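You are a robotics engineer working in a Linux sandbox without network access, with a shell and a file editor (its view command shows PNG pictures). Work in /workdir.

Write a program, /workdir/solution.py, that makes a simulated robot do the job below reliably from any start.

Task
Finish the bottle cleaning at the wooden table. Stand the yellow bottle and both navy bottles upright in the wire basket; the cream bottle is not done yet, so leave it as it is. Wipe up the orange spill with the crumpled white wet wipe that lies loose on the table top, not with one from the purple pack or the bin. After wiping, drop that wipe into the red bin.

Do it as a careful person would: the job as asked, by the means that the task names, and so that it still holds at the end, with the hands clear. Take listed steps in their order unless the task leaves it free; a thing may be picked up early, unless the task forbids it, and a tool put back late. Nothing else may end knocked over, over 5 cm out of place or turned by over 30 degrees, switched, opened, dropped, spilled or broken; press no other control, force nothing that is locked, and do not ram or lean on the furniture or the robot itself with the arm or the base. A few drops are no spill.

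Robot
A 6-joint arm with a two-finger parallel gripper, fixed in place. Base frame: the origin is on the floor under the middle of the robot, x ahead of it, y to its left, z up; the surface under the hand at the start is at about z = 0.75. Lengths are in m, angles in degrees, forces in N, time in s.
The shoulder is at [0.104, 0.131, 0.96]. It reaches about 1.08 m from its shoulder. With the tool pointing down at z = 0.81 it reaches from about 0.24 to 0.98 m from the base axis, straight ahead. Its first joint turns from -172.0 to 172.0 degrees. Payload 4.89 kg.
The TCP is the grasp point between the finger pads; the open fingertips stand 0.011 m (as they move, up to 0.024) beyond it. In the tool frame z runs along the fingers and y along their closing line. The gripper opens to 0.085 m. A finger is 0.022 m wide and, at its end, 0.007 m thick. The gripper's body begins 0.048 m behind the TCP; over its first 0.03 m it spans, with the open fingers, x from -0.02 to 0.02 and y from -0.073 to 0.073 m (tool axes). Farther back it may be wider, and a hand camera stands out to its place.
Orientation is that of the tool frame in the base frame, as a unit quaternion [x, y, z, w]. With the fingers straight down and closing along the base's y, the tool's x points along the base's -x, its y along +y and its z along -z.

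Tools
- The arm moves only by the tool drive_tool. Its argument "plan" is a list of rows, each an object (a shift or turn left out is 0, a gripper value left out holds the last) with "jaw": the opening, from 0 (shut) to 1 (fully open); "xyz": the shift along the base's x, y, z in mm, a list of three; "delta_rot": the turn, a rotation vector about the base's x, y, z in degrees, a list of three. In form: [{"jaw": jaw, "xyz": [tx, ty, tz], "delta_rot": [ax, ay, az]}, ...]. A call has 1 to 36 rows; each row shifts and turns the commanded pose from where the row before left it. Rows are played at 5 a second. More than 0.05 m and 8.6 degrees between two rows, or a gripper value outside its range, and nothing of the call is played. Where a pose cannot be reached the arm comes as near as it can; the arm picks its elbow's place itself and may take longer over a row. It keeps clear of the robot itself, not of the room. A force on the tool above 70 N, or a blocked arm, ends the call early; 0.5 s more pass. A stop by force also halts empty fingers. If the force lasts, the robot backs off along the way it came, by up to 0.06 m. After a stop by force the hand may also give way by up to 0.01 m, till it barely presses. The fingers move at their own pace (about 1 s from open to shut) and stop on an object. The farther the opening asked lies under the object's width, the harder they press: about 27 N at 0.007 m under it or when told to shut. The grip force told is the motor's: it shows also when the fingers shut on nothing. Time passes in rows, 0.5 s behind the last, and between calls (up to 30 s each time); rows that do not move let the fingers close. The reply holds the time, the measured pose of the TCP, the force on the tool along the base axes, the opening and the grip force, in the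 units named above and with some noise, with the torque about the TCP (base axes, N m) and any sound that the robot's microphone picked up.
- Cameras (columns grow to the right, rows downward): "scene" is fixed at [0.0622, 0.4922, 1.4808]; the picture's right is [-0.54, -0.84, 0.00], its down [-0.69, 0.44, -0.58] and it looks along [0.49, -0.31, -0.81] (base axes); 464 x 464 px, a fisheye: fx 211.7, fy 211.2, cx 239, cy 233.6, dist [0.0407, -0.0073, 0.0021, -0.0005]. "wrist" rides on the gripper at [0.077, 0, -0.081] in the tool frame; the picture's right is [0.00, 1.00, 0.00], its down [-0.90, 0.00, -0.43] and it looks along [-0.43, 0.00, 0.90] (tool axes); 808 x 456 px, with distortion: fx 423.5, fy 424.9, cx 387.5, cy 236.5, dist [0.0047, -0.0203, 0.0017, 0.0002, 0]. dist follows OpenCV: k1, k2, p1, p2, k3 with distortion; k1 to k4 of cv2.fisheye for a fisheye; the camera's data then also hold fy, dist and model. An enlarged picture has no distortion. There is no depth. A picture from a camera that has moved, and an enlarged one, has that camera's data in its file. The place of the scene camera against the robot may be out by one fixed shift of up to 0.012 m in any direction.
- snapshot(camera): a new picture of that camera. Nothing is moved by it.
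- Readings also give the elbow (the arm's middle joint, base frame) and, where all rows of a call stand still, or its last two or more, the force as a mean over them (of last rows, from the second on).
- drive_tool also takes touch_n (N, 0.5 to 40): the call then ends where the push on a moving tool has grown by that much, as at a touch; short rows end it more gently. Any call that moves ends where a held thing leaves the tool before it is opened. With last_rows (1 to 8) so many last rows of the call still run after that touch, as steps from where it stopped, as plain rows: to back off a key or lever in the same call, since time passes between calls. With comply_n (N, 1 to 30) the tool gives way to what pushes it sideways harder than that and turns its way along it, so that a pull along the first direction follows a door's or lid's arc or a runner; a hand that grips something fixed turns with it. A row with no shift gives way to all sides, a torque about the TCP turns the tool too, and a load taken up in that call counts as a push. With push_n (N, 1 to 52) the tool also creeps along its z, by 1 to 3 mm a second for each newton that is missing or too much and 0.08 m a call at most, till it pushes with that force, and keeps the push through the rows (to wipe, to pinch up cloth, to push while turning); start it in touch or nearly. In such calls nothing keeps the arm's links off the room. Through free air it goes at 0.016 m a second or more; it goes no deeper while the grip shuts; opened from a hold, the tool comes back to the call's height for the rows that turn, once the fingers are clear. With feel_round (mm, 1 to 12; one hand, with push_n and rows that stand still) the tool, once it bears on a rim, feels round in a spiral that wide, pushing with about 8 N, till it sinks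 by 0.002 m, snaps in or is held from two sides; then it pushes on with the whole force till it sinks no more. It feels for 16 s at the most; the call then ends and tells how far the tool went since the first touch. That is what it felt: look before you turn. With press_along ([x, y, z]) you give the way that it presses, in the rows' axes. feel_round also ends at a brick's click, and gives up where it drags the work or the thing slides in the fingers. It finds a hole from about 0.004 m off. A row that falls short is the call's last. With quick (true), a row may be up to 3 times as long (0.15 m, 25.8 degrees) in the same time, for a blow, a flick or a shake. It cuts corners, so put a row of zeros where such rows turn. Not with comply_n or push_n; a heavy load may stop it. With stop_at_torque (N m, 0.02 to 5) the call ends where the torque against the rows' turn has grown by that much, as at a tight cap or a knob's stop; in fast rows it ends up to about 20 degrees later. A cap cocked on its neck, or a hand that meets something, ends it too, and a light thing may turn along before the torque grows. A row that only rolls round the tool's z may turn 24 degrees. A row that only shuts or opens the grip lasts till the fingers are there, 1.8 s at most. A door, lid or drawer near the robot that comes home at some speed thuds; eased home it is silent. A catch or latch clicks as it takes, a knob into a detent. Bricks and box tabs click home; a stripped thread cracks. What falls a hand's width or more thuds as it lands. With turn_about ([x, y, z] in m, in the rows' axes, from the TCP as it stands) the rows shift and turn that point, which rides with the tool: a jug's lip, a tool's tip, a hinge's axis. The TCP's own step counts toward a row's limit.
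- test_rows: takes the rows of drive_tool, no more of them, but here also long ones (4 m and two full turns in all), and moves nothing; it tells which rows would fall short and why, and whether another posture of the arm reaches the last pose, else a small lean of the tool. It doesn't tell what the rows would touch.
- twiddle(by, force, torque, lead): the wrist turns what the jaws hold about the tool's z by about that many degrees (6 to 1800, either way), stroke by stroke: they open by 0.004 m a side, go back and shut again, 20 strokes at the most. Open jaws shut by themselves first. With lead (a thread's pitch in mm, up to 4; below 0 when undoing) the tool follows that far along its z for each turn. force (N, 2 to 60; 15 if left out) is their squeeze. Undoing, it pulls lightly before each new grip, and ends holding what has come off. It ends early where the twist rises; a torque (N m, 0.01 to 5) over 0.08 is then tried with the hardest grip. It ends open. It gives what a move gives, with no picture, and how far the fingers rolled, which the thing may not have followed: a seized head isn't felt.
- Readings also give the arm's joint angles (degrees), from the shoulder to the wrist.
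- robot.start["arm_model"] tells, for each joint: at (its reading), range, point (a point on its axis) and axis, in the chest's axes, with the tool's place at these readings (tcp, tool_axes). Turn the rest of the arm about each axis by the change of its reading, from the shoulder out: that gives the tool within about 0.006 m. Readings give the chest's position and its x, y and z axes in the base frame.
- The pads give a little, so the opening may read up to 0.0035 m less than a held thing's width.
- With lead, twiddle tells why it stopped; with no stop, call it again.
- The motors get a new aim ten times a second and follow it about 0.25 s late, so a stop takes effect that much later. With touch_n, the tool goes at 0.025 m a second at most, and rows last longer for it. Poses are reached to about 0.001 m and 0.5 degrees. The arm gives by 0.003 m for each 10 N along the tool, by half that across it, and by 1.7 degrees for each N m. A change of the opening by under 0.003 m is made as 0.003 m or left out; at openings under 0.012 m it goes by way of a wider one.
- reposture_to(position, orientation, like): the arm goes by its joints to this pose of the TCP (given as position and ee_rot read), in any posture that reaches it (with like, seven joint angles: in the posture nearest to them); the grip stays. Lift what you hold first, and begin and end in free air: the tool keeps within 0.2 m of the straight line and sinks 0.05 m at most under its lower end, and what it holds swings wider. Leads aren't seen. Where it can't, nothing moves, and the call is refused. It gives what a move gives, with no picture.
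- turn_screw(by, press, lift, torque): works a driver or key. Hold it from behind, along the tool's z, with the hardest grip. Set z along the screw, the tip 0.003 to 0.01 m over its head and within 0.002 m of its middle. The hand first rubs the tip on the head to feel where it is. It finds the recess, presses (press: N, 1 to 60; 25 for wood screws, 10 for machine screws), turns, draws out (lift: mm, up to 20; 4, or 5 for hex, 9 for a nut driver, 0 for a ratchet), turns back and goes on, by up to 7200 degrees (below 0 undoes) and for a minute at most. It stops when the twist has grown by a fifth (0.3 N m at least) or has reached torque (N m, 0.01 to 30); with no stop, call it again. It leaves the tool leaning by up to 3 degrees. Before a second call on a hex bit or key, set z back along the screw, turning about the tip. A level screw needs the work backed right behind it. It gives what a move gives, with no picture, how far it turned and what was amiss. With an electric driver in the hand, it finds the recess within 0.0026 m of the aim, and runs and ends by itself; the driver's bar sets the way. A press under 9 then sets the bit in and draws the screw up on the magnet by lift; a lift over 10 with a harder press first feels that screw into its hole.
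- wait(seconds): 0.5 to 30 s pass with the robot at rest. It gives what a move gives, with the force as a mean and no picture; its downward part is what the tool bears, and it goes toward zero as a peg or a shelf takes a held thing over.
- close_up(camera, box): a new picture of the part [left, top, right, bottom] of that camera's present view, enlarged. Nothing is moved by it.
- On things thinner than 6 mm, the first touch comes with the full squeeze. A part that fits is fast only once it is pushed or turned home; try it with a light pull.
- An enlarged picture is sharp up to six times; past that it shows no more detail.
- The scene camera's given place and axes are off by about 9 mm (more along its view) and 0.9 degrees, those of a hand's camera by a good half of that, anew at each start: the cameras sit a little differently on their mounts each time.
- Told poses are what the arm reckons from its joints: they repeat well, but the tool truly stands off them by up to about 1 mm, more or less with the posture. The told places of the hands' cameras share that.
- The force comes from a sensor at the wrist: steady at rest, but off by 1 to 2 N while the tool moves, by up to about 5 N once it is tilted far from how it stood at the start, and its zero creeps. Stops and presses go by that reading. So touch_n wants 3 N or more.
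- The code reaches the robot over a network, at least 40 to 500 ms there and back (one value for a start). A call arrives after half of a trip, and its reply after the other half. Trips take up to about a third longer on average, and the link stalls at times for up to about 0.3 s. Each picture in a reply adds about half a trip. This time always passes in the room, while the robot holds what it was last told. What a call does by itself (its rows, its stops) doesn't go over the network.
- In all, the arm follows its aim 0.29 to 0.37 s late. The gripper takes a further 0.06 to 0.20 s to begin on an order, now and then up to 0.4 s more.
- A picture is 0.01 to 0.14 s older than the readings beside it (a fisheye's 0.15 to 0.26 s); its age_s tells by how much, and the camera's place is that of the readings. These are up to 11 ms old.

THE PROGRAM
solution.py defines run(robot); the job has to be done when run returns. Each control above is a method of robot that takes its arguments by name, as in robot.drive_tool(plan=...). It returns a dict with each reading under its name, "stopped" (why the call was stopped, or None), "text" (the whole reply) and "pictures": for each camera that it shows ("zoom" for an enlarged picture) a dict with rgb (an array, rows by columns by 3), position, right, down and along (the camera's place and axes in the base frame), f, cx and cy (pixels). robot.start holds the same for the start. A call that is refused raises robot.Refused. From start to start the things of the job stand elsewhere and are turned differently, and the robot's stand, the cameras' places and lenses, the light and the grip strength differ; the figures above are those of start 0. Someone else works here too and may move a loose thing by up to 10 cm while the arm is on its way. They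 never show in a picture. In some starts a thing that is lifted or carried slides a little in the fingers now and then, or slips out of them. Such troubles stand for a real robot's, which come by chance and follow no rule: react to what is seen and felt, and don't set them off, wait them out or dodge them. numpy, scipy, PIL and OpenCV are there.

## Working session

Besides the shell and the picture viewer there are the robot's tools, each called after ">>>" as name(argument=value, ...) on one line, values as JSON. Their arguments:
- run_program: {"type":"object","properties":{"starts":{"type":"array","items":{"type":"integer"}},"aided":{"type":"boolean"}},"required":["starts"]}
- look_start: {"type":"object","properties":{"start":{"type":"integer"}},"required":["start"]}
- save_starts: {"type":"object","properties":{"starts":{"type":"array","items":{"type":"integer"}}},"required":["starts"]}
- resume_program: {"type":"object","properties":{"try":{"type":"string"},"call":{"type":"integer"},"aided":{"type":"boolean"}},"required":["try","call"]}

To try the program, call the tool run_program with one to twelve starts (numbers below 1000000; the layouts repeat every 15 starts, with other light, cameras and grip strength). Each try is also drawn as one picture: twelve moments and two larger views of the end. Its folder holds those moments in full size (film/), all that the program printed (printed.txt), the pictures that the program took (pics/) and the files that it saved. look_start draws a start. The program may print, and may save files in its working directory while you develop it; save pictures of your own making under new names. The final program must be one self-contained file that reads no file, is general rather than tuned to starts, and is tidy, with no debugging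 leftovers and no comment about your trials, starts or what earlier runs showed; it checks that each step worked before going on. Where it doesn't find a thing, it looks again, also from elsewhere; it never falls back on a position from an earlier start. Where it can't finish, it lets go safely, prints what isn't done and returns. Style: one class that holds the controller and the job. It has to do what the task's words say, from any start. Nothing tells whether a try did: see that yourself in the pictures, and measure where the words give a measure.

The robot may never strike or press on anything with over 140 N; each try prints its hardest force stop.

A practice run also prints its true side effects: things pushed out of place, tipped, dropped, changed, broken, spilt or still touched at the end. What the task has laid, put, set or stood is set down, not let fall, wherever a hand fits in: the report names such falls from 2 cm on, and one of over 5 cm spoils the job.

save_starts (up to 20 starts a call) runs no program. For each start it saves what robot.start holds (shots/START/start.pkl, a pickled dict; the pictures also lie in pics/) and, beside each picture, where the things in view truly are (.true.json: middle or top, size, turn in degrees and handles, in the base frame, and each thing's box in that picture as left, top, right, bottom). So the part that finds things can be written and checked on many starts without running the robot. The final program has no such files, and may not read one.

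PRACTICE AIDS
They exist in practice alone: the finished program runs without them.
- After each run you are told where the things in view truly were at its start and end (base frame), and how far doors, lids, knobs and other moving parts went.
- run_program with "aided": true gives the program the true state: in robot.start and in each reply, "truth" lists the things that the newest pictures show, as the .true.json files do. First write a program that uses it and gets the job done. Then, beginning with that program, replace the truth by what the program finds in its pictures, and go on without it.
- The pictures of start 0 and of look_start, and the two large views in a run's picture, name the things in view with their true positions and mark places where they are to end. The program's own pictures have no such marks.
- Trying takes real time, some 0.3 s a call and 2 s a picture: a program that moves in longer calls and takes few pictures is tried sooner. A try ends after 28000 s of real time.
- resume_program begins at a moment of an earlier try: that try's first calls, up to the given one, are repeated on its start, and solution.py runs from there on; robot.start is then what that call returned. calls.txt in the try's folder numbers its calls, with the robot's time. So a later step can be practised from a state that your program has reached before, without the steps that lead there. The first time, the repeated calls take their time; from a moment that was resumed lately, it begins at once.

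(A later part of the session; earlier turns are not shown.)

```bash
cd /workdir; cat src/g_job.py | head -c 29000
```

```text
# ---------------------------------------------------------------- the job

OVERVIEW_POSES = np.array([[0.42, -0.15, 1.36, 0, -25], [0.5, 0.1, 1.36, 50, -12], [0.5, -0.12, 1.36, -55, -5],
                           [0.68, -0.02, 1.26, 0, 0]])
# Further looks at the table: the target's way back from the far wall and from the right wall, and the line of sight.
TABLE_LOOKS = [(0.14, 0.3, -25, 35), (0.14, 0.62, 20, 35), (0.2, 0.45, -50, 20), (0.2, 0.75, -20, 20),
               (0.6, 0.25, -60, 15), (0.6, 0.65, 60, 15), (0.12, 0.2, 0, 30), (0.6, 0.95, 80, 20)]
IN_BASKET, ON_TABLE, LAID_DOWN = GOALS = ("stand in the basket", "stand on the table", "lay on the table")
TABLE_GOALS = (ON_TABLE, LAID_DOWN)
ABOVE_BOTTLES = TABLE_Z + 0.18
NO_FLOOR = 0.0
PINCH_OPENING = 0.068
HANGING_WIPE = np.array([[-0.035, 0, 0.03, 0.025], [0, 0, 0.05, 0.025], [0.035, 0, 0.03, 0.025]])
WIPE_BOUNDS = np.array([[(x, y, z) for x in (-0.08, 0.08) for y in (-0.028, 0.028)] for z in (0.0, 0.1)])


class BottleCleaning:
    """Drives the arm through the job. A step that goes wrong raises RuntimeError and is tried again."""

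    def __init__(self, robot):
        self.robot = robot
        self.read(robot.start)
        self.cast = colour_cast(robot.start["pictures"]["wrist"])
        self.mount = self.table = self.basket = self.bin = self.pack = self.wipe = self.spill = None
        self.bottles, self.stowed_spots, self.doubted_spots = [], [], []
        self.held = self.bin_before = None
        self.has_wipe = self.surveyed = False
        self.chance = np.random.default_rng(0)

    # ---- moving

    def read(self, reply):
        """Take the tool's state from a reply, and tell why the call stopped."""
        self.axes = Rotation.from_quat(reply["ee_rot"]).as_matrix()
        turn = bearing(self.axes[:, 1]) - 90
        lean = np.degrees(np.arctan2(self.axes[:, 2] @ heading(turn), -self.axes[2, 2]))
        self.pose = unwound(np.r_[reply["position"], turn, lean])[0]
        self.opening = reply["opening"]
        return reply.get("stopped")

    def play(self, poses, **options):
        """Drive through poses, one for each row, and tell why the arm stopped early."""
        for first in range(0, len(poses), 36):
            part = poses[first:first + 36]
            shifts = np.diff(np.vstack([self.pose[:3], part[:, :3]]), axis=0) * 1000
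            frames = Rotation.from_matrix(np.concatenate([[self.axes], tool_axes(part)]))
            turns = (frames[1:] * frames[:-1].inv()).as_rotvec(degrees=True)
            plan = [{"xyz": shift.tolist(), "delta_rot": turn.tolist()} for shift, turn in zip(shifts, turns)]
            stopped = self.read(self.robot.drive_tool(plan=plan, **options))
            least = 0.015 if self.held is not None else 0.0007 if self.has_wipe else -np.inf
            if self.opening < least or "left the tool" in (stopped or ""):
                self.held, self.has_wipe = None, False
                raise RuntimeError("what the hand held has slipped out")
            if stopped:
                return stopped
        return None

    def move(self, goal, step=None):
        """Go straight to a pose through free air, more slowly with a bottle."""
        step = step or (0.04 if self.held is None else 0.025)
        while len(eased(self.pose, goal, step)) > 36:
            self.move((self.pose + goal) / 2, step)
        stopped = self.play(eased(self.pose, goal, step))
        if stopped or np.linalg.norm(self.pose[:3] - goal[:3]) > 0.012:
            raise RuntimeError(f"a move ended early ({stopped})")

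    def feel(self, goal, step, force=4.0):
        """Go straight toward a pose until something is touched, and tell whether it was."""
        stopped = self.play(steady(self.pose, goal, step), touch_n=force)
        if stopped and "force" not in stopped:
            raise RuntimeError(f"a move ended early ({stopped})")
        return stopped is not None

    def set_jaws(self, opening, sink=0.0):
        jaw = float(np.clip(opening / FULL_OPENING, 0, 1))
        self.read(self.robot.drive_tool(plan=[{"jaw": jaw, "xyz": [0, 0, -1000 * sink]}, {}, {}]))

    def hand(self, opening, held):
        """The spheres that cover the hand and its load."""
        load = [] if held is None else [bottle_spheres(held)]
        return np.vstack([hand_spheres(opening)] + load + [HANGING_WIPE] * self.has_wipe)

    def blocks(self, without=None):
        blocks = [block for block in (self.basket, self.bin, self.pack) if block is not None]
        return blocks + [block for bottle in self.others(without) for block in bottle_blocks(bottle)]

    def gaps(self, floor, hand=None, without=None):
        """The clearance at poses as a function, for the present hand or another one, leaving out one bottle."""
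        hand = self.hand(self.opening, self.held) if hand is None else hand
        blocks, walls = self.blocks(without), self.table.walls if self.table else []
        return lambda poses: clearance(poses, hand, blocks, walls, floor)

    def clearest(self, paths, costs, hand, place, without=None):
        """Of several paths of the hand, the one that has most room at least cost."""
        gaps = self.gaps(NO_FLOOR, hand, without)
        room = np.array([gaps(path).min() for path in paths])
        if room.max() < 0.004:
            raise RuntimeError(f"the hand has no room at {place}")
        return paths[np.where(room < 0.004, np.inf, costs - np.minimum(room, 0.05)).argmin()]

    def drop_risks(self, poses):
        """The harm that the held bottle could do by falling at poses: more from high up, near things and edges."""
        middles = poses[:, :3] + tool_axes(poses) @ middle_of(self.held)
        room = np.min([table_margin(self.table, middles)] +
                      [outline_distance(middles, block) for block in self.blocks() if not block.hollow], axis=0)
        return 0.15 * np.maximum(middles[:, 2] - TABLE_Z - 0.06, 0) * (1 + 3 * np.clip(1 - room / 0.18, 0, 1))

    def travel(self, goal, low=False):
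        """Go to a pose by a clear route, above the bottles' height unless it may be low and all bottles are known."""
        all_known = len(self.bottles) + (self.held is not None) == sum(BOTTLE_COUNTS.values())
        gaps = self.gaps(TABLE_Z if low and all_known else ABOVE_BOTTLES)
        route = plan_route(gaps, None if self.held is None else self.drop_risks, self.pose, goal)
        if route is None:
            raise RuntimeError("there is no clear route")
        for pose in route:
            self.move(pose)

    def rise(self, without=None):
        """Draw the hand up from among the things, the clearest way; it may be round one bottle."""
        hand = self.hand(self.opening, self.held)
        lack = ABOVE_BOTTLES + 0.03 - (self.pose[2] + hand[:, :3] @ self.axes[2] - hand[:, 3]).min()
        if lack > 0.01:
            inward = heading(bearing(SHOULDER - self.pose[:3]))
            goals = np.array([shifted(self.pose, lack * (UP + slope * inward)) for slope in (0, 0.25, 0.6)] +
                             [backed_off(self.pose, lack)])
            room = leg_gaps(self.gaps(NO_FLOOR, without=without), self.pose + 0.15 * (goals - self.pose), goals, 10)
            self.move(goals[np.minimum(room, 0.005).argmax()], 0.02)

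    # ---- looking

    def take_view(self):
        """A picture from here, with what the hand holds masked out."""
        picture = self.robot.snapshot(camera="wrist")["pictures"]["wrist"]
        view = make_view(picture, self.pose, self.opening, self.cast, self.mount)
        if self.held is not None:
            view.free &= ~silhouette(view, bottle_rings(carried(self.held, self.pose), 0.01))
        if self.has_wipe:
            view.free &= ~silhouette(view, self.pose[:3] + WIPE_BOUNDS @ self.axes.T)
        return view

    def look_from(self, pose, low=False):
        self.travel(pose, low)
        return self.take_view()

    def look_at(self, target, distance, sight, aside=0.0):
        """A view of a target from about this distance and along about this line of sight."""
        poses, costs = viewpoints(target, distance, sight, aside)
        costs += np.abs(poses[:, 3] - self.pose[3]) / 400
        costs[self.gaps(ABOVE_BOTTLES)(poses) < 0.025] = np.inf
        if not np.isfinite(costs.min()):
            raise RuntimeError("there is no place to look from")
        return self.look_from(poses[costs.argmin()])

    def solids(self):
        """The outlines of the things that hide the table."""
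        blocks = [block_rings(block) for block in (self.basket, self.bin, self.pack) if block is not None]
        return blocks + [bottle_rings(bottle, 0.005) for bottle in self.bottles]

    def survey(self):
        """Find all things anew, looking from further places while any is missing."""
        views = [self.look_from(pose) for pose in OVERVIEW_POSES]
        if self.table is None:
            self.mount = calibrate_mount(views)
            views = [with_mount(view, self.mount) for view in views]
            self.table = find_table(views)
        if self.table is None:
            raise RuntimeError("the table is not in view")
        self.bin = find_bin(views, self.bin) or self.bin
        if self.basket is not None:
            inside = top_of(self.basket) - UP * 0.08
            views += [self.look_at(inside, 0.38, sight) for sight in (-UP, *self.side_sights(inside, 25))]
        ahead, left = self.table.walls[0][0], -self.table.walls[1][0]
        for count, (back, aside, toward, slant) in enumerate(TABLE_LOOKS):
            target = self.table.corner - ahead * back + left * aside + UP * 0.06
            views.append(self.look_at(target, 0.5, sight_line(toward, slant)))
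            if count % 2 and self.find_things(views):
                break
        self.surveyed = True

    def find_things(self, views):
        """Find the things in the views, and tell whether all are there."""
        self.bin = find_bin(views, self.bin) or self.bin
        self.basket = find_basket(views)
        self.pack = find_pack(views, self.table) or self.pack
        self.bottles = find_bottles(views, self.table, self.bin, self.bottles)
        if not self.has_wipe:
            self.wipe = find_wipe(views, self.table, self.solids())
        if self.spill is None:
            self.spill = find_spill(views, self.table, self.solids())
        things = [self.bin, self.basket, self.spill] + [self.wipe] * (not self.has_wipe)
        return len(self.bottles) == sum(BOTTLE_COUNTS.values()) and all(thing is not None for thing in things)

    def others(self, bottle):
        return [other for other in self.bottles if other is not bottle]

    def doubt(self, name, spot):
        """Raise that a thing has moved, unless it has twice been found at this spot after all."""
        self.doubted_spots.append(spot)
        if sum(np.linalg.norm(spot - earlier) < 0.02 for earlier in self.doubted_spots) <= 2:
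            raise RuntimeError(f"{name} is not where it was")

    def check_scene(self, view):
        """Make sure that the bin, the basket and the bottles in a view are where they were."""
        if self.bin is not None and bin_is_gone(view, self.bin):
            self.doubt("the bin", top_of(self.bin))
        if self.basket is not None and missing_rim(view, self.basket) > 0.06:
            self.doubt("the basket", top_of(self.basket))
        for bottle in self.bottles:
            pro, contra = tally([view], [bottle_evidence(view, bottle.kind, self.others(bottle), self.bin)], bottle)[0]
            if contra > 0.0012 and pro < contra:
                self.doubt(f"a {bottle.kind} bottle", middle_of(bottle))

    def side_sights(self, target, slant):
        """Lines of sight to a target from its left and right, the handier first."""
        turns = bearing(target - SHOULDER) + np.array([-35, 35])
        return [sight_line(turn, slant) for turn in sorted(turns, key=lambda turn: abs(turn - self.pose[3]))]

    def look_twice(self, target, distance):
        """Two slanted views of a target, in which nothing has moved."""
        views = []
        for sight in self.side_sights(target, 35):
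            views.append(self.look_at(target, distance, sight))
            self.check_scene(views[-1])
        return views

    def measure(self, bottle, views, least=0.75):
        """Fit a bottle anew to close views, which have to support it."""
        better, share = refit(views, bottle, self.others(bottle), self.bin)
        if share < least:
            raise RuntimeError(f"the views of a {bottle.kind} bottle disagree")
        self.bottles = self.others(bottle) + [better]
        return better

    # ---- the bottles

    def in_basket(self, bottle):
        return self.basket is not None and outline_distance(middle_of(bottle), self.basket) < -0.02

    def is_stowed(self, bottle):
        """Whether a bottle stands upright in the basket, where it was set down."""
        as_set = any(np.linalg.norm(bottle.foot - spot) < 0.03 for spot in self.stowed_spots)
        return as_set and self.in_basket(bottle) and is_upright(bottle)

    def loose_bottles(self):
        return [bottle for bottle in self.bottles if bottle.kind != "cream" and not self.is_stowed(bottle)]

    def grasps(self, bottle, shift=0):
        """The grasps of a bottle, or of it after a shift, that the hand has room for, best first."""
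        options = grasp_options(bottle._replace(foot=bottle.foot + shift))
        for opening in {option.opening for option in options}:
            group = [option for option in options if option.opening == opening]
            poses = np.array([option.pose for option in group])
            gaps = self.gaps(NO_FLOOR, hand_spheres(opening), bottle)
            room = np.minimum(leg_gaps(gaps, poses, np.array([option.entry for option in group])),
                              gaps(shifted(poses, UP * 0.03)))
            stretch = np.maximum(35 - solve_arm(poses)[0][:, 2], 0)
            for option, gap, strain in zip(group, room, stretch):
                option.cost += 0.0003 * strain - min(gap, 0.025) if gap > 0.004 else np.inf
        return sorted((option for option in options if option.cost < 1), key=lambda option: option.cost)

    def table_spots(self, without):
        """Free places on the table, and how cramped or far off each is."""
        spots = self.table.grid[::10, ::10].reshape(-1, 3)
        room = np.min([table_margin(self.table, spots) - 0.02] +
                      [outline_distance(spots, block) for block in self.blocks(without)] +
                      [np.linalg.norm(spots[:, None] - points[::10], axis=-1).min(1)
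                       for points in (self.wipe, self.spill) if points is not None], axis=0)
        start = self.pose[:3] if without is None else without.foot
        reach, way = (np.linalg.norm((spots - point)[:, :2], axis=1) for point in (SHOULDER, start))
        costs = 0.1 * np.abs(reach - 0.62) + 0.08 * way - 0.4 * np.minimum(room, 0.13)
        best = np.argsort(np.where(room > 0.04, costs, np.inf))[:min(30, max((room > 0.04).sum(), 1))]
        return spots[best], costs[best]

    def placement(self, held, width, goal, without=None):
        """The best pose to set a held bottle down for a goal, with its cost; else None."""
        lean = upright_lean(held)
        lean -= np.sign(lean) * 90 * (goal == LAID_DOWN)
        if abs(lean) > 82:
            return None
        spots, costs = basket_spots(self.basket, self.others(without)) if goal == IN_BASKET else self.table_spots(without)
        poses = resting_poses(held, lean, spots)
        costs = np.tile(costs, len(poses) // len(spots)) + 0.00002 * np.abs(poses[:, 3] - self.pose[3])
        opening = min(width + 0.022, FULL_OPENING)
        costs[clearance(poses, hand_spheres(opening), [], [], TABLE_Z) < -0.004] = np.inf
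        gaps = self.gaps(NO_FLOOR, self.hand(opening, held), without)
        best = np.argsort(costs - 2 * np.minimum(gaps(poses), 0.018))[:40]
        room = leg_gaps(gaps, poses[best], shifted(poses[best], UP * 0.18), 10)
        costs = np.where(room > 0.006, costs[best] - 2 * np.minimum(room, 0.018), np.inf)
        if not np.isfinite(costs.min()):
            return None
        return SimpleNamespace(goal=goal, pose=poses[best[costs.argmin()]], cost=costs.min())

    def choose_grasp(self, bottle, goals):
        """A sure grasp with which a bottle can be stood in the basket, or else one that brings it nearer to that."""
        grasps = self.grasps(bottle)
        for goal in goals:
            by_lean, rated = {}, []
            for grasp in grasps:
                if grasp.sure or goal != IN_BASKET:
                    by_lean.setdefault(round(upright_lean(gripped(bottle, grasp.pose)) / 5), grasp)
            for grasp in by_lean.values():
                place = len(rated) < 3 and self.placement(gripped(bottle, grasp.pose), grasp.width, goal, bottle)
                rated += [(grasp.cost + place.cost, grasp)] if place else []
            if rated:
                return min(rated, key=lambda entry: entry[0])[1]
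        raise RuntimeError(f"there is no room to set a {bottle.kind} bottle down")

    def pick_bottle(self, bottle, grasp, views):
        """Go to a bottle, measure it once more, grip it and lift it."""
        self.set_jaws(grasp.opening)
        view = self.look_from(grasp.entry, low=True)
        self.check_scene(view)
        bottle = self.measure(bottle, views + [view])
        exact = min(grasp_options(bottle),
                    key=lambda option: np.abs((option.pose - grasp.pose) * (1, 1, 1, 0.004, 0.01)).sum())
        self.move(exact.pose + 0.7 * (exact.entry - exact.pose))
        if self.feel(exact.pose, 0.005):
            raise RuntimeError("the hand met something on its way to a bottle")
        self.set_jaws(0)
        if self.opening < 0.02:
            self.set_jaws(grasp.opening)
            raise RuntimeError("the jaws did not close on the bottle")
        self.held, self.bottles = gripped(bottle, self.pose), self.others(bottle)
        self.move(shifted(self.pose, UP * 0.035), 0.015)
        if self.in_basket(bottle):
            self.rise()

    def set_down(self, goals):
        """Carry the held bottle to the first goal that has room, lower it until it rests, and let go."""
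        place = next(filter(None, (self.placement(self.held, self.opening, goal) for goal in goals)), None)
        if place is None:
            raise RuntimeError("there is no room to set the bottle down")
        if place.goal == IN_BASKET:
            self.check_scene(self.look_from(shifted(place.pose, UP * 0.19), low=True))
            self.move(shifted(place.pose, UP * 0.045))
        else:
            self.travel(shifted(place.pose, UP * 0.05), low=True)
        self.feel(shifted(place.pose, -UP * 0.06), 0.0025)
        self.release_bottle()

    def release_bottle(self):
        """Open the jaws, sinking as far as the fingertips draw back, and see that the bottle stays behind."""
        bottle, opening = settled(carried(self.held, self.pose)), self.opening + 0.022
        self.held = None
        self.bottles.append(bottle)
        self.stowed_spots.append(bottle.foot)
        for sink in (0.004, 0.007, 0.007):
            self.set_jaws(opening, sink)
            before = self.take_view()
            self.move(shifted(self.pose, UP * 0.015), 0.01)
            if sameness(before, self.take_view(), bottle) < 0.93:
                break
            self.feel(shifted(before.pose, UP * sink), 0.0025)
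            self.set_jaws(0)
        self.set_jaws(opening)
        self.rise(bottle)

    def move_bottle(self, bottle, goals):
        """Measure a bottle from close by and take it to a goal, or else make room for the hand."""
        views = self.look_twice(middle_of(bottle), 0.3)
        bottle = self.measure(bottle, views)
        if self.grasps(bottle):
            grasp = self.choose_grasp(bottle, goals)
            self.pick_bottle(bottle, grasp, views)
            self.set_down(goals if grasp.sure else TABLE_GOALS)
            self.check_scene(self.take_view())
        else:
            self.make_room(bottle)

    def way_out(self, bottle):
        """A free shift that brings a fallen bottle to where it can be gripped; else None."""
        spheres, rated = bottle_spheres(bottle), []
        for turn, length in product(range(0, 360, 30), (0.025, 0.05, 0.08)):
            shift = heading(turn) * length
            points = spheres[:, :3] + np.linspace(0, shift, 5)[:, None]
            room = (room_at(points, self.blocks(bottle), self.table.walls) - spheres[:, 3]).min(1)
            if room.min() > min(room[0], 0) - 0.002 and table_margin(self.table, middle_of(bottle) + shift) > 0.05:
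                rated += [(grasp.cost + 0.05 * length, turn, length) for grasp in self.grasps(bottle, shift)[:1]]
        return heading(min(rated)[1]) * min(rated)[2] if rated else None

    def drag(self, bottle, shift):
        """Press lightly behind the crest of a fallen bottle with the shut fingertips, and draw it along."""
        turn, lean, along, behind = np.array(list(product(range(-180, 180, 15), range(-30, 31, 10), (0, -0.025, 0.025),
                                                          (0.014, 0.007, 0)))).T
        spots = middle_of(bottle) + np.outer(along, bottle.axes[:, 2]) - np.outer(behind, shift / np.linalg.norm(shift))
        poses = np.column_stack([spots + UP * 0.02, turn, lean])
        lowest_edge = np.outer(np.sign(lean), (0.011, 0, 0)) + (0, 0, tip_length(0))
        poses = unwound(shifted(poses, -np.einsum("nij,nj->ni", tool_axes(poses), lowest_edge)))
        paths = np.concatenate([np.linspace(shifted(poses, UP * 0.18), poses, 7, axis=1),
                                np.linspace(poses, shifted(poses, shift), 4, axis=1)], axis=1)
        costs = 0.0002 * np.abs(lean) + 0.2 * np.abs(along) - 2 * behind + self.chance.uniform(0, 0.01, len(poses))
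        path = self.clearest(paths, costs, hand_spheres(0), "a fallen bottle", bottle)
        self.set_jaws(0)
        self.check_scene(self.look_from(path[0], low=True))
        self.move(shifted(path[6], UP * 0.04))
        if not self.feel(shifted(path[6], -UP * 0.02), 0.0025):
            raise RuntimeError("the fingers did not meet the fallen bottle")
        stroke = np.vstack([[self.pose] * 3, steady(self.pose, shifted(self.pose, shift), 0.003)])
        self.play(stroke, push_n=5, press_along=[0, 0, -1])
        self.rise(bottle)
        self.bottles = self.others(bottle) + [bottle._replace(foot=bottle.foot + shift)]

    def make_room(self, bottle):
        """Draw a bottle that cannot be gripped into the open, or else take its nearest neighbour away."""
        shift = None if is_upright(bottle) else self.way_out(bottle)
        neighbours = [other for other in self.others(bottle) if other.kind != "cream" and self.grasps(other)
                      and np.linalg.norm(middle_of(other) - middle_of(bottle)) < 0.25]
        if is_upright(bottle) and self.in_basket(bottle):
            self.stowed_spots.append(bottle.foot)
        elif shift is not None:
            self.drag(bottle, shift)
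        elif neighbours:
            self.move_bottle(min(neighbours, key=lambda other: np.linalg.norm(middle_of(other) - middle_of(bottle))),
                             TABLE_GOALS)
        else:
            raise RuntimeError(f"the hand has no room at a {bottle.kind} bottle")

    def effort(self, bottle):
        """The order in which loose bottles are taken: those astray in the basket first, then the easiest."""
        return not self.in_basket(bottle), min((grasp.cost for grasp in self.grasps(bottle)), default=np.inf)

    def stow_bottles(self):
        """Stand the bottles in the basket, and see from two sides that all stand there."""
        if self.basket is None:
            raise RuntimeError("the basket is not to be seen")
        for _ in range(10):
            if self.loose_bottles():
                self.move_bottle(min(self.loose_bottles(), key=self.effort), GOALS)
        views = self.look_twice(top_of(self.basket) - UP * 0.05, 0.38)
        stowed = [self.measure(bottle, views, 0.8) for bottle in self.bottles if self.is_stowed(bottle)]
        if sum(self.is_stowed(bottle) for bottle in stowed) < 3:
            raise RuntimeError("not all bottles stand in the basket")

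    # ---- the wipe

    def touch_table(self, pose):
        """Lower the fingers to a pose where they should meet the table."""
        if self.feel(shifted(pose, UP * 0.025), 0.005) or not self.feel(shifted(pose, -UP * 0.01), 0.0015):
            raise RuntimeError("the fingers did not meet the table where they should")

    def check_wipe(self, view):
        """Make sure that nothing in a view has moved, the wipe included."""
        self.check_scene(view)
        share, seen = vote([view], [grown(pale_mask(view), 3)], self.wipe[None], self.solids())
        if share.sum() < 0.65 * seen.sum():
            self.doubt("the wipe", self.wipe.mean(0))

    def take_wipe(self):
        """Pinch the wipe across its middle and lift it."""
        if self.wipe is None:
            raise RuntimeError("the wipe is nowhere on the table")
        self.set_jaws(PINCH_OPENING)
        views = [self.look_at(self.wipe.mean(0), 0.35, -UP)]
        self.check_wipe(views[0])
        middle, length = pinch_place(self.wipe)
        side, skew, lean = np.array(list(product((0, 180), (0, -15, 15, -30, 30, 90), (0, -10, 10)))).T
        poses = unwound([np.r_[middle[:2], TABLE_Z + 0.016, way] for way in zip(length + side + skew, lean)])
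        costs = 0.0003 * np.abs(skew) + 0.002 * np.abs(lean) + 0.00002 * np.abs(poses[:, 3] - self.pose[3])
        descents = np.linspace(poses, shifted(poses, UP * 0.2), 8, axis=1)
        pose = self.clearest(descents, costs, hand_spheres(PINCH_OPENING), "the wipe")[0]
        self.travel(shifted(pose, UP * 0.2))
        self.move(shifted(pose, UP * 0.11))
        views.append(self.take_view())
        self.check_wipe(views[1])
        wipe = find_wipe(views, self.table, self.solids())
        if wipe is not None and np.linalg.norm(pinch_place(wipe)[0] - middle) < 0.02:
            pose[:2] = pinch_place(wipe)[0][:2]
        self.move(shifted(pose, UP * 0.07))
        self.touch_table(pose)
        self.move(shifted(self.pose, UP * 0.012))
        self.set_jaws(0)
        self.has_wipe = True
        self.move(shifted(self.pose, UP * 0.09), 0.02)

    def scrub(self, spill):
        """Press the wipe on the table and take it to and fro over the points of a spill."""
        turn, lean = np.array(list(product(range(-180, 180, 15), (0, -10, 10, -20, 20)))).T
        paths = []
        for way in zip(turn, lean):
            corners = raster(spill, way[0] + 90, 0.009, 0.011) - tool_axes([0, 0, 0, *way])[:, 2] * 0.027
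            poses = unwound([np.r_[corner[:2], TABLE_Z + 0.027, way] for corner in corners])
            poses[:, 3] = poses[0, 3]
            paths.append(np.vstack([shifted(poses[:1], UP * 0.09), poses]))
        costs = 0.003 * np.abs(lean) + 0.00005 * np.abs([path[0, 3] - self.pose[3] for path in paths])
        hover, *corners = self.clearest(paths, costs, hand_spheres(0), "the spill")
        self.travel(hover, low=True)
        self.touch_table(corners[0])
        rows = np.vstack([steady(a, b, 0.01) for a, b in zip(corners, corners[1:])])
        rows[:, 2] = self.pose[2]
        stopped = self.play(rows, push_n=6, press_along=[0, 0, -1])
        if stopped:
            raise RuntimeError(f"a stroke ended early ({stopped})")
        self.rise()

    def wipe_spill(self):
        """Wipe over the spill, and again over whatever is left of it."""
        if self.spill is None or self.bin is None:
            raise RuntimeError("the spill or the bin is not to be seen")
        if self.bin_before is None:
            self.bin_before = self.look_at(top_of(self.bin), 0.35, -UP)
        left = self.spill
        for _ in range(4):
            if not self.has_wipe:
                self.take_wipe()
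            self.scrub(left)
            views = [self.look_at(self.spill.mean(0), 0.32, sight_line(toward, 12), 0.55) for toward in (-90, 90)]
            left = find_residue(views, self.spill, self.solids())
            if left is None:
                return
        raise RuntimeError("some of the spill stays on the table")

    def drop_wipe(self):
        """Let the wipe go low over the deepest hollow in the bin."""
        view = self.bin_before = self.look_at(top_of(self.bin), 0.35, -UP, 0.55)
        waste_bin = find_bin([view], self.bin)
        if waste_bin is None or np.linalg.norm(top_of(waste_bin) - top_of(self.bin)) > 0.025:
            raise RuntimeError("the bin is not where it was")
        middle, length = find_hollow(view, waste_bin)
        poses = unwound([np.r_[middle[:2], self.bin.top + 0.03, length + side, 0] for side in (0, 180)])
        pose = min(poses, key=lambda pose: abs(pose[3] - bearing(middle - SHOULDER)))
        self.
```

```bash
cd /workdir; tail -n 75 src/g_job.py; cat dev/tail.py; cat /tmp/exp.py
```

```text
        waste_bin = find_bin([view], self.bin)
        if waste_bin is None or np.linalg.norm(top_of(waste_bin) - top_of(self.bin)) > 0.025:
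            raise RuntimeError("the bin is not where it was")
        middle, length = find_hollow(view, waste_bin)
        poses = unwound([np.r_[middle[:2], self.bin.top + 0.03, length + side, 0] for side in (0, 180)])
        pose = min(poses, key=lambda pose: abs(pose[3] - bearing(middle - SHOULDER)))
        self.travel(shifted(pose, UP * 0.09))
        self.feel(pose, 0.005, 3.0)
        self.set_jaws(0.05)
        self.has_wipe = False
        self.move(shifted(pose, UP * 0.12), 0.02)
        self.set_jaws(FULL_OPENING)
        self.wipe = None

    def bin_wipe(self):
        """Bring the wipe into the bin, and see that it lies there."""
        if not self.has_wipe and self.wipe is not None:
            self.take_wipe()
            self.rise()
        if self.has_wipe:
            self.drop_wipe()
        if changed_area(self.bin_before, self.look_from(self.bin_before.pose), self.bin) < 0.0008:
            raise RuntimeError("the wipe does not show in the bin")

    # ---- the whole

    def recover(self):
        """Set down a bottle that is still held, get clear of the things, and look at everything again."""
        if self.held is not None:
            self.rise()
            self.set_down(TABLE_GOALS)
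        if not self.has_wipe and self.opening < 0.01:
            self.set_jaws(0.03)
        self.rise()
        if not self.has_wipe:
            self.set_jaws(FULL_OPENING)
        self.survey()

    def let_go(self):
        """Lower what the hand still holds until it rests, release it and draw clear."""
        if self.held is not None or self.has_wipe:
            self.feel(np.r_[self.pose[:2], TABLE_Z + 0.03, self.pose[3:]], 0.005)
            self.set_jaws(self.opening + 0.03)
            self.held, self.has_wipe = None, False
        self.rise()

    def persist(self, step, tries, afresh=True):
        """Try a step until it is done, afresh after each trouble, and tell whether it is."""
        for _ in range(tries):
            try:
                if afresh and not self.surveyed:
                    self.recover()
                step()
                return True
            except (RuntimeError, self.robot.Refused) as trouble:
                print(f"Trouble: {trouble}.")
                self.surveyed = False
        return False

    def run(self):
        """Do the steps in their order, see that the bottles still stand, and tell what is not done."""
        stowed = self.persist(self.stow_bottles, 10)
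        self.persist(self.let_go, 2, afresh=False)
        wiped = self.persist(self.wipe_spill, 6)
        binned = (wiped or self.has_wipe) and self.persist(self.bin_wipe, 5)
        self.persist(self.let_go, 2, afresh=False)
        stowed = stowed and self.persist(self.stow_bottles, 3)
        self.persist(self.let_go, 2, afresh=False)
        results = {"standing the bottles in the basket": stowed, "wiping up the spill": wiped, "binning the wipe": binned}
        undone = [step for step, done in results.items() if not done]
        print(f"Not done: {', '.join(undone)}." if undone else "The job is done.")


def run(robot):
    BottleCleaning(robot).run()


# ---- debugging only
import pickle as _pickle, time as _time, sys as _sys, traceback as _tb
_plain_run = run
np.set_printoptions(precision=3, suppress=True, linewidth=170)
class _Rec:
    def __init__(s, r):
        s._r = r; s.start = r.start; s.Refused = r.Refused; s.log = [('start', {}, r.start)]; s.t = 0
    def __getattr__(s, name):
        def call(**kw):
            try:
                o = getattr(s._r, name)(**kw)
            except s.Refused as e:
                s.log.append((name, kw, e)); raise
            s.log.append((name, kw, o)); s.t = o.get('t', s.t)
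            if o.get('stopped') or o.get('heard'): _note('call', len(s.log) - 1, 't', s.t, str(o.get('stopped'))[11:50], o.get('heard'), o.get('position'), o.get('force'))
            return o
        return call
_lines = []
def _note(*a): _lines.append(' '.join(str(x) for x in a))
def _b(b): return '%s %s yaw%.0f tilt%.0f' % (b.kind, middle_of(b), bearing(b.axes[:, 0]), tilt_of(b))
def _wrap(name, after):
    f = getattr(BottleCleaning, name, None)
    if f is None: return
    def g(self, *a, **k):
        r = f(self, *a, **k)
        m = after(self, a, r)
        if m is not None: _note('[%d %.0fs]' % (len(self.robot.log) - 1, self.robot.t), name, m)
        return r
    setattr(BottleCleaning, name, g)
_wrap('find_things', lambda s, a, r: (r, len(a[0]), [_b(b) for b in s.bottles], s.basket and np.round(s.basket[:3], 3), s.bin and np.round(s.bin[:2], 3), None if s.wipe is None else s.wipe.mean(0), None if s.spill is None else s.spill.mean(0)))
_wrap('choose_grasp', lambda s, a, r: (r.pose, round(float(r.width), 3), round(float(r.cost), 4), bool(r.sure)))
_wrap('way_out', lambda s, a, r: (_b(a[0]), r))
_wrap('drag', lambda s, a, r: (s.pose,))
_wrap('pick_bottle', lambda s, a, r: (s.pose, s.opening))
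_wrap('set_down', lambda s, a, r: (s.pose, _b(s.bottles[-1])))
def _held(s, a, r):
    if s.held is None: return None
    o = s.robot.log[-1][2]; b = carried(s.held, s.pose)
    t = [t for t in o.get('truth', []) if t['name'] == b.kind + ' bottle']
    t = min(t, key=lambda t: np.linalg.norm(middle_of(b) - t['centre'])) if t else None
    return 'held', _b(b), 'lean %.1f' % upright_lean(s.held), 'rim', s.basket and np.round(missing_rim(r, s.basket), 2), t and (t['centre'], t['yaw'], t['tilt'])
_wrap('take_view', _held)
_print = print
def print(*a):
    _note('PRINT', *a); _print(*a)
def run(robot):
    rec = _Rec(robot)
    try:
        _plain_run(rec)
    except Exception:
        _note(_tb.format_exc()); _print(_tb.format_exc()[-600:])
    finally:
        if type(robot).__name__ != 'Replay':
            def slim(o):
                if not isinstance(o, dict): return str(o)
                o = dict(o)
                o['pictures'] = {k: {**p, 'rgb': cv2.imencode('.png', p['rgb'])[1]} for k, p in (o.get('pictures') or {}).items()}
                return o
            _pickle.dump([(n, k, slim(o)) for n, k, o in rec.log], open('log.pkl', 'wb'))
            open('notes.txt', 'w').write('\n'.join(_lines) + '\n')
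            _lines.clear()
def _resumed(robot):
    robot.start = robot.wait(seconds=.5); j = BottleCleaning(robot); s = _pickle.load(open('/workdir/dev/state.pkl', 'rb'))
    j.basket, j.bin, j.pack = (Block(*b) for b in s.pop('blocks')); j.bottles = [Bottle(*b) for b in s.pop('bottles')]
    vars(j).update(s); j.surveyed = True
    return j

def _fwrap(name, fmt):
    f = globals()[name]
    def g(*a, **k):
        r = f(*a, **k); _note(name, fmt(r)); return r
    globals()[name] = g
_fwrap('find_residue', lambda r: None if r is None else (len(r), r.mean(0)))
_fwrap('find_hollow', str)
_fwrap('sameness', lambda r: round(float(r), 2))
_rf = refit
def refit(v, *a):
    r = _rf(v, *a)
    if len(v) < 4: _note('  measure', _b(r[0]), round(r[1], 2))
    return r
_fwrap('changed_area', lambda r: round(r * 1e4, 1))
_wrap('take_wipe', lambda s, a, r: (s.pose, s.opening))
_wrap('scrub', lambda s, a, r: (s.pose, s.opening))
_wrap('bin_wipe', lambda s, a, r: [(t['centre'], t['top_z']) for t in s.robot.log[-1][2].get('truth', []) if t['name'] == 'wet wipe'])

# practice only: let a bottle fall into the basket, and the wipe onto the table, to exercise the recovery
_st = {}
_lf, _tr, _init = BottleCleaning.look_from, BottleCleaning.travel, BottleCleaning.__init__
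def _i(self, robot):
    _init(self, robot); _st.clear(); rng = np.random.default_rng(int(robot.start['pictures']['wrist']['rgb'].sum()))
    _st.update(n=0, k=rng.integers(1, 4), w=0, kw=rng.integers(1, 6), rng=rng); _note('plan', _st['k'], _st['kw'])
def _l(self, pose, low=False):
    v = _lf(self, pose, low)
    if self.held is not None:
        _st['n'] += 1
        if _st['n'] == _st['k']:
            p = self.pose.copy(); p[4] += 25 if p[4] < 10 else -25
            p[:3] += middle_of(carried(self.held, self.pose)) - middle_of(carried(self.held, p))
            self.move(p); self.set_jaws(.07); self.set_jaws(0); _note('LET FALL'); self.move(shifted(p, UP * .01))
    return v
def _t(self, goal, low=False):
    _tr(self, goal, low)
    if self.has_wipe:
        _st['w'] += 1
        if _st['w'] == _st['kw']:
            self.set_jaws(.06); self.set_jaws(0); _note('LET WIPE FALL', self.pose)
BottleCleaning.look_from, BottleCleaning.travel, BottleCleaning.__init__ = _l, _t, _i
```

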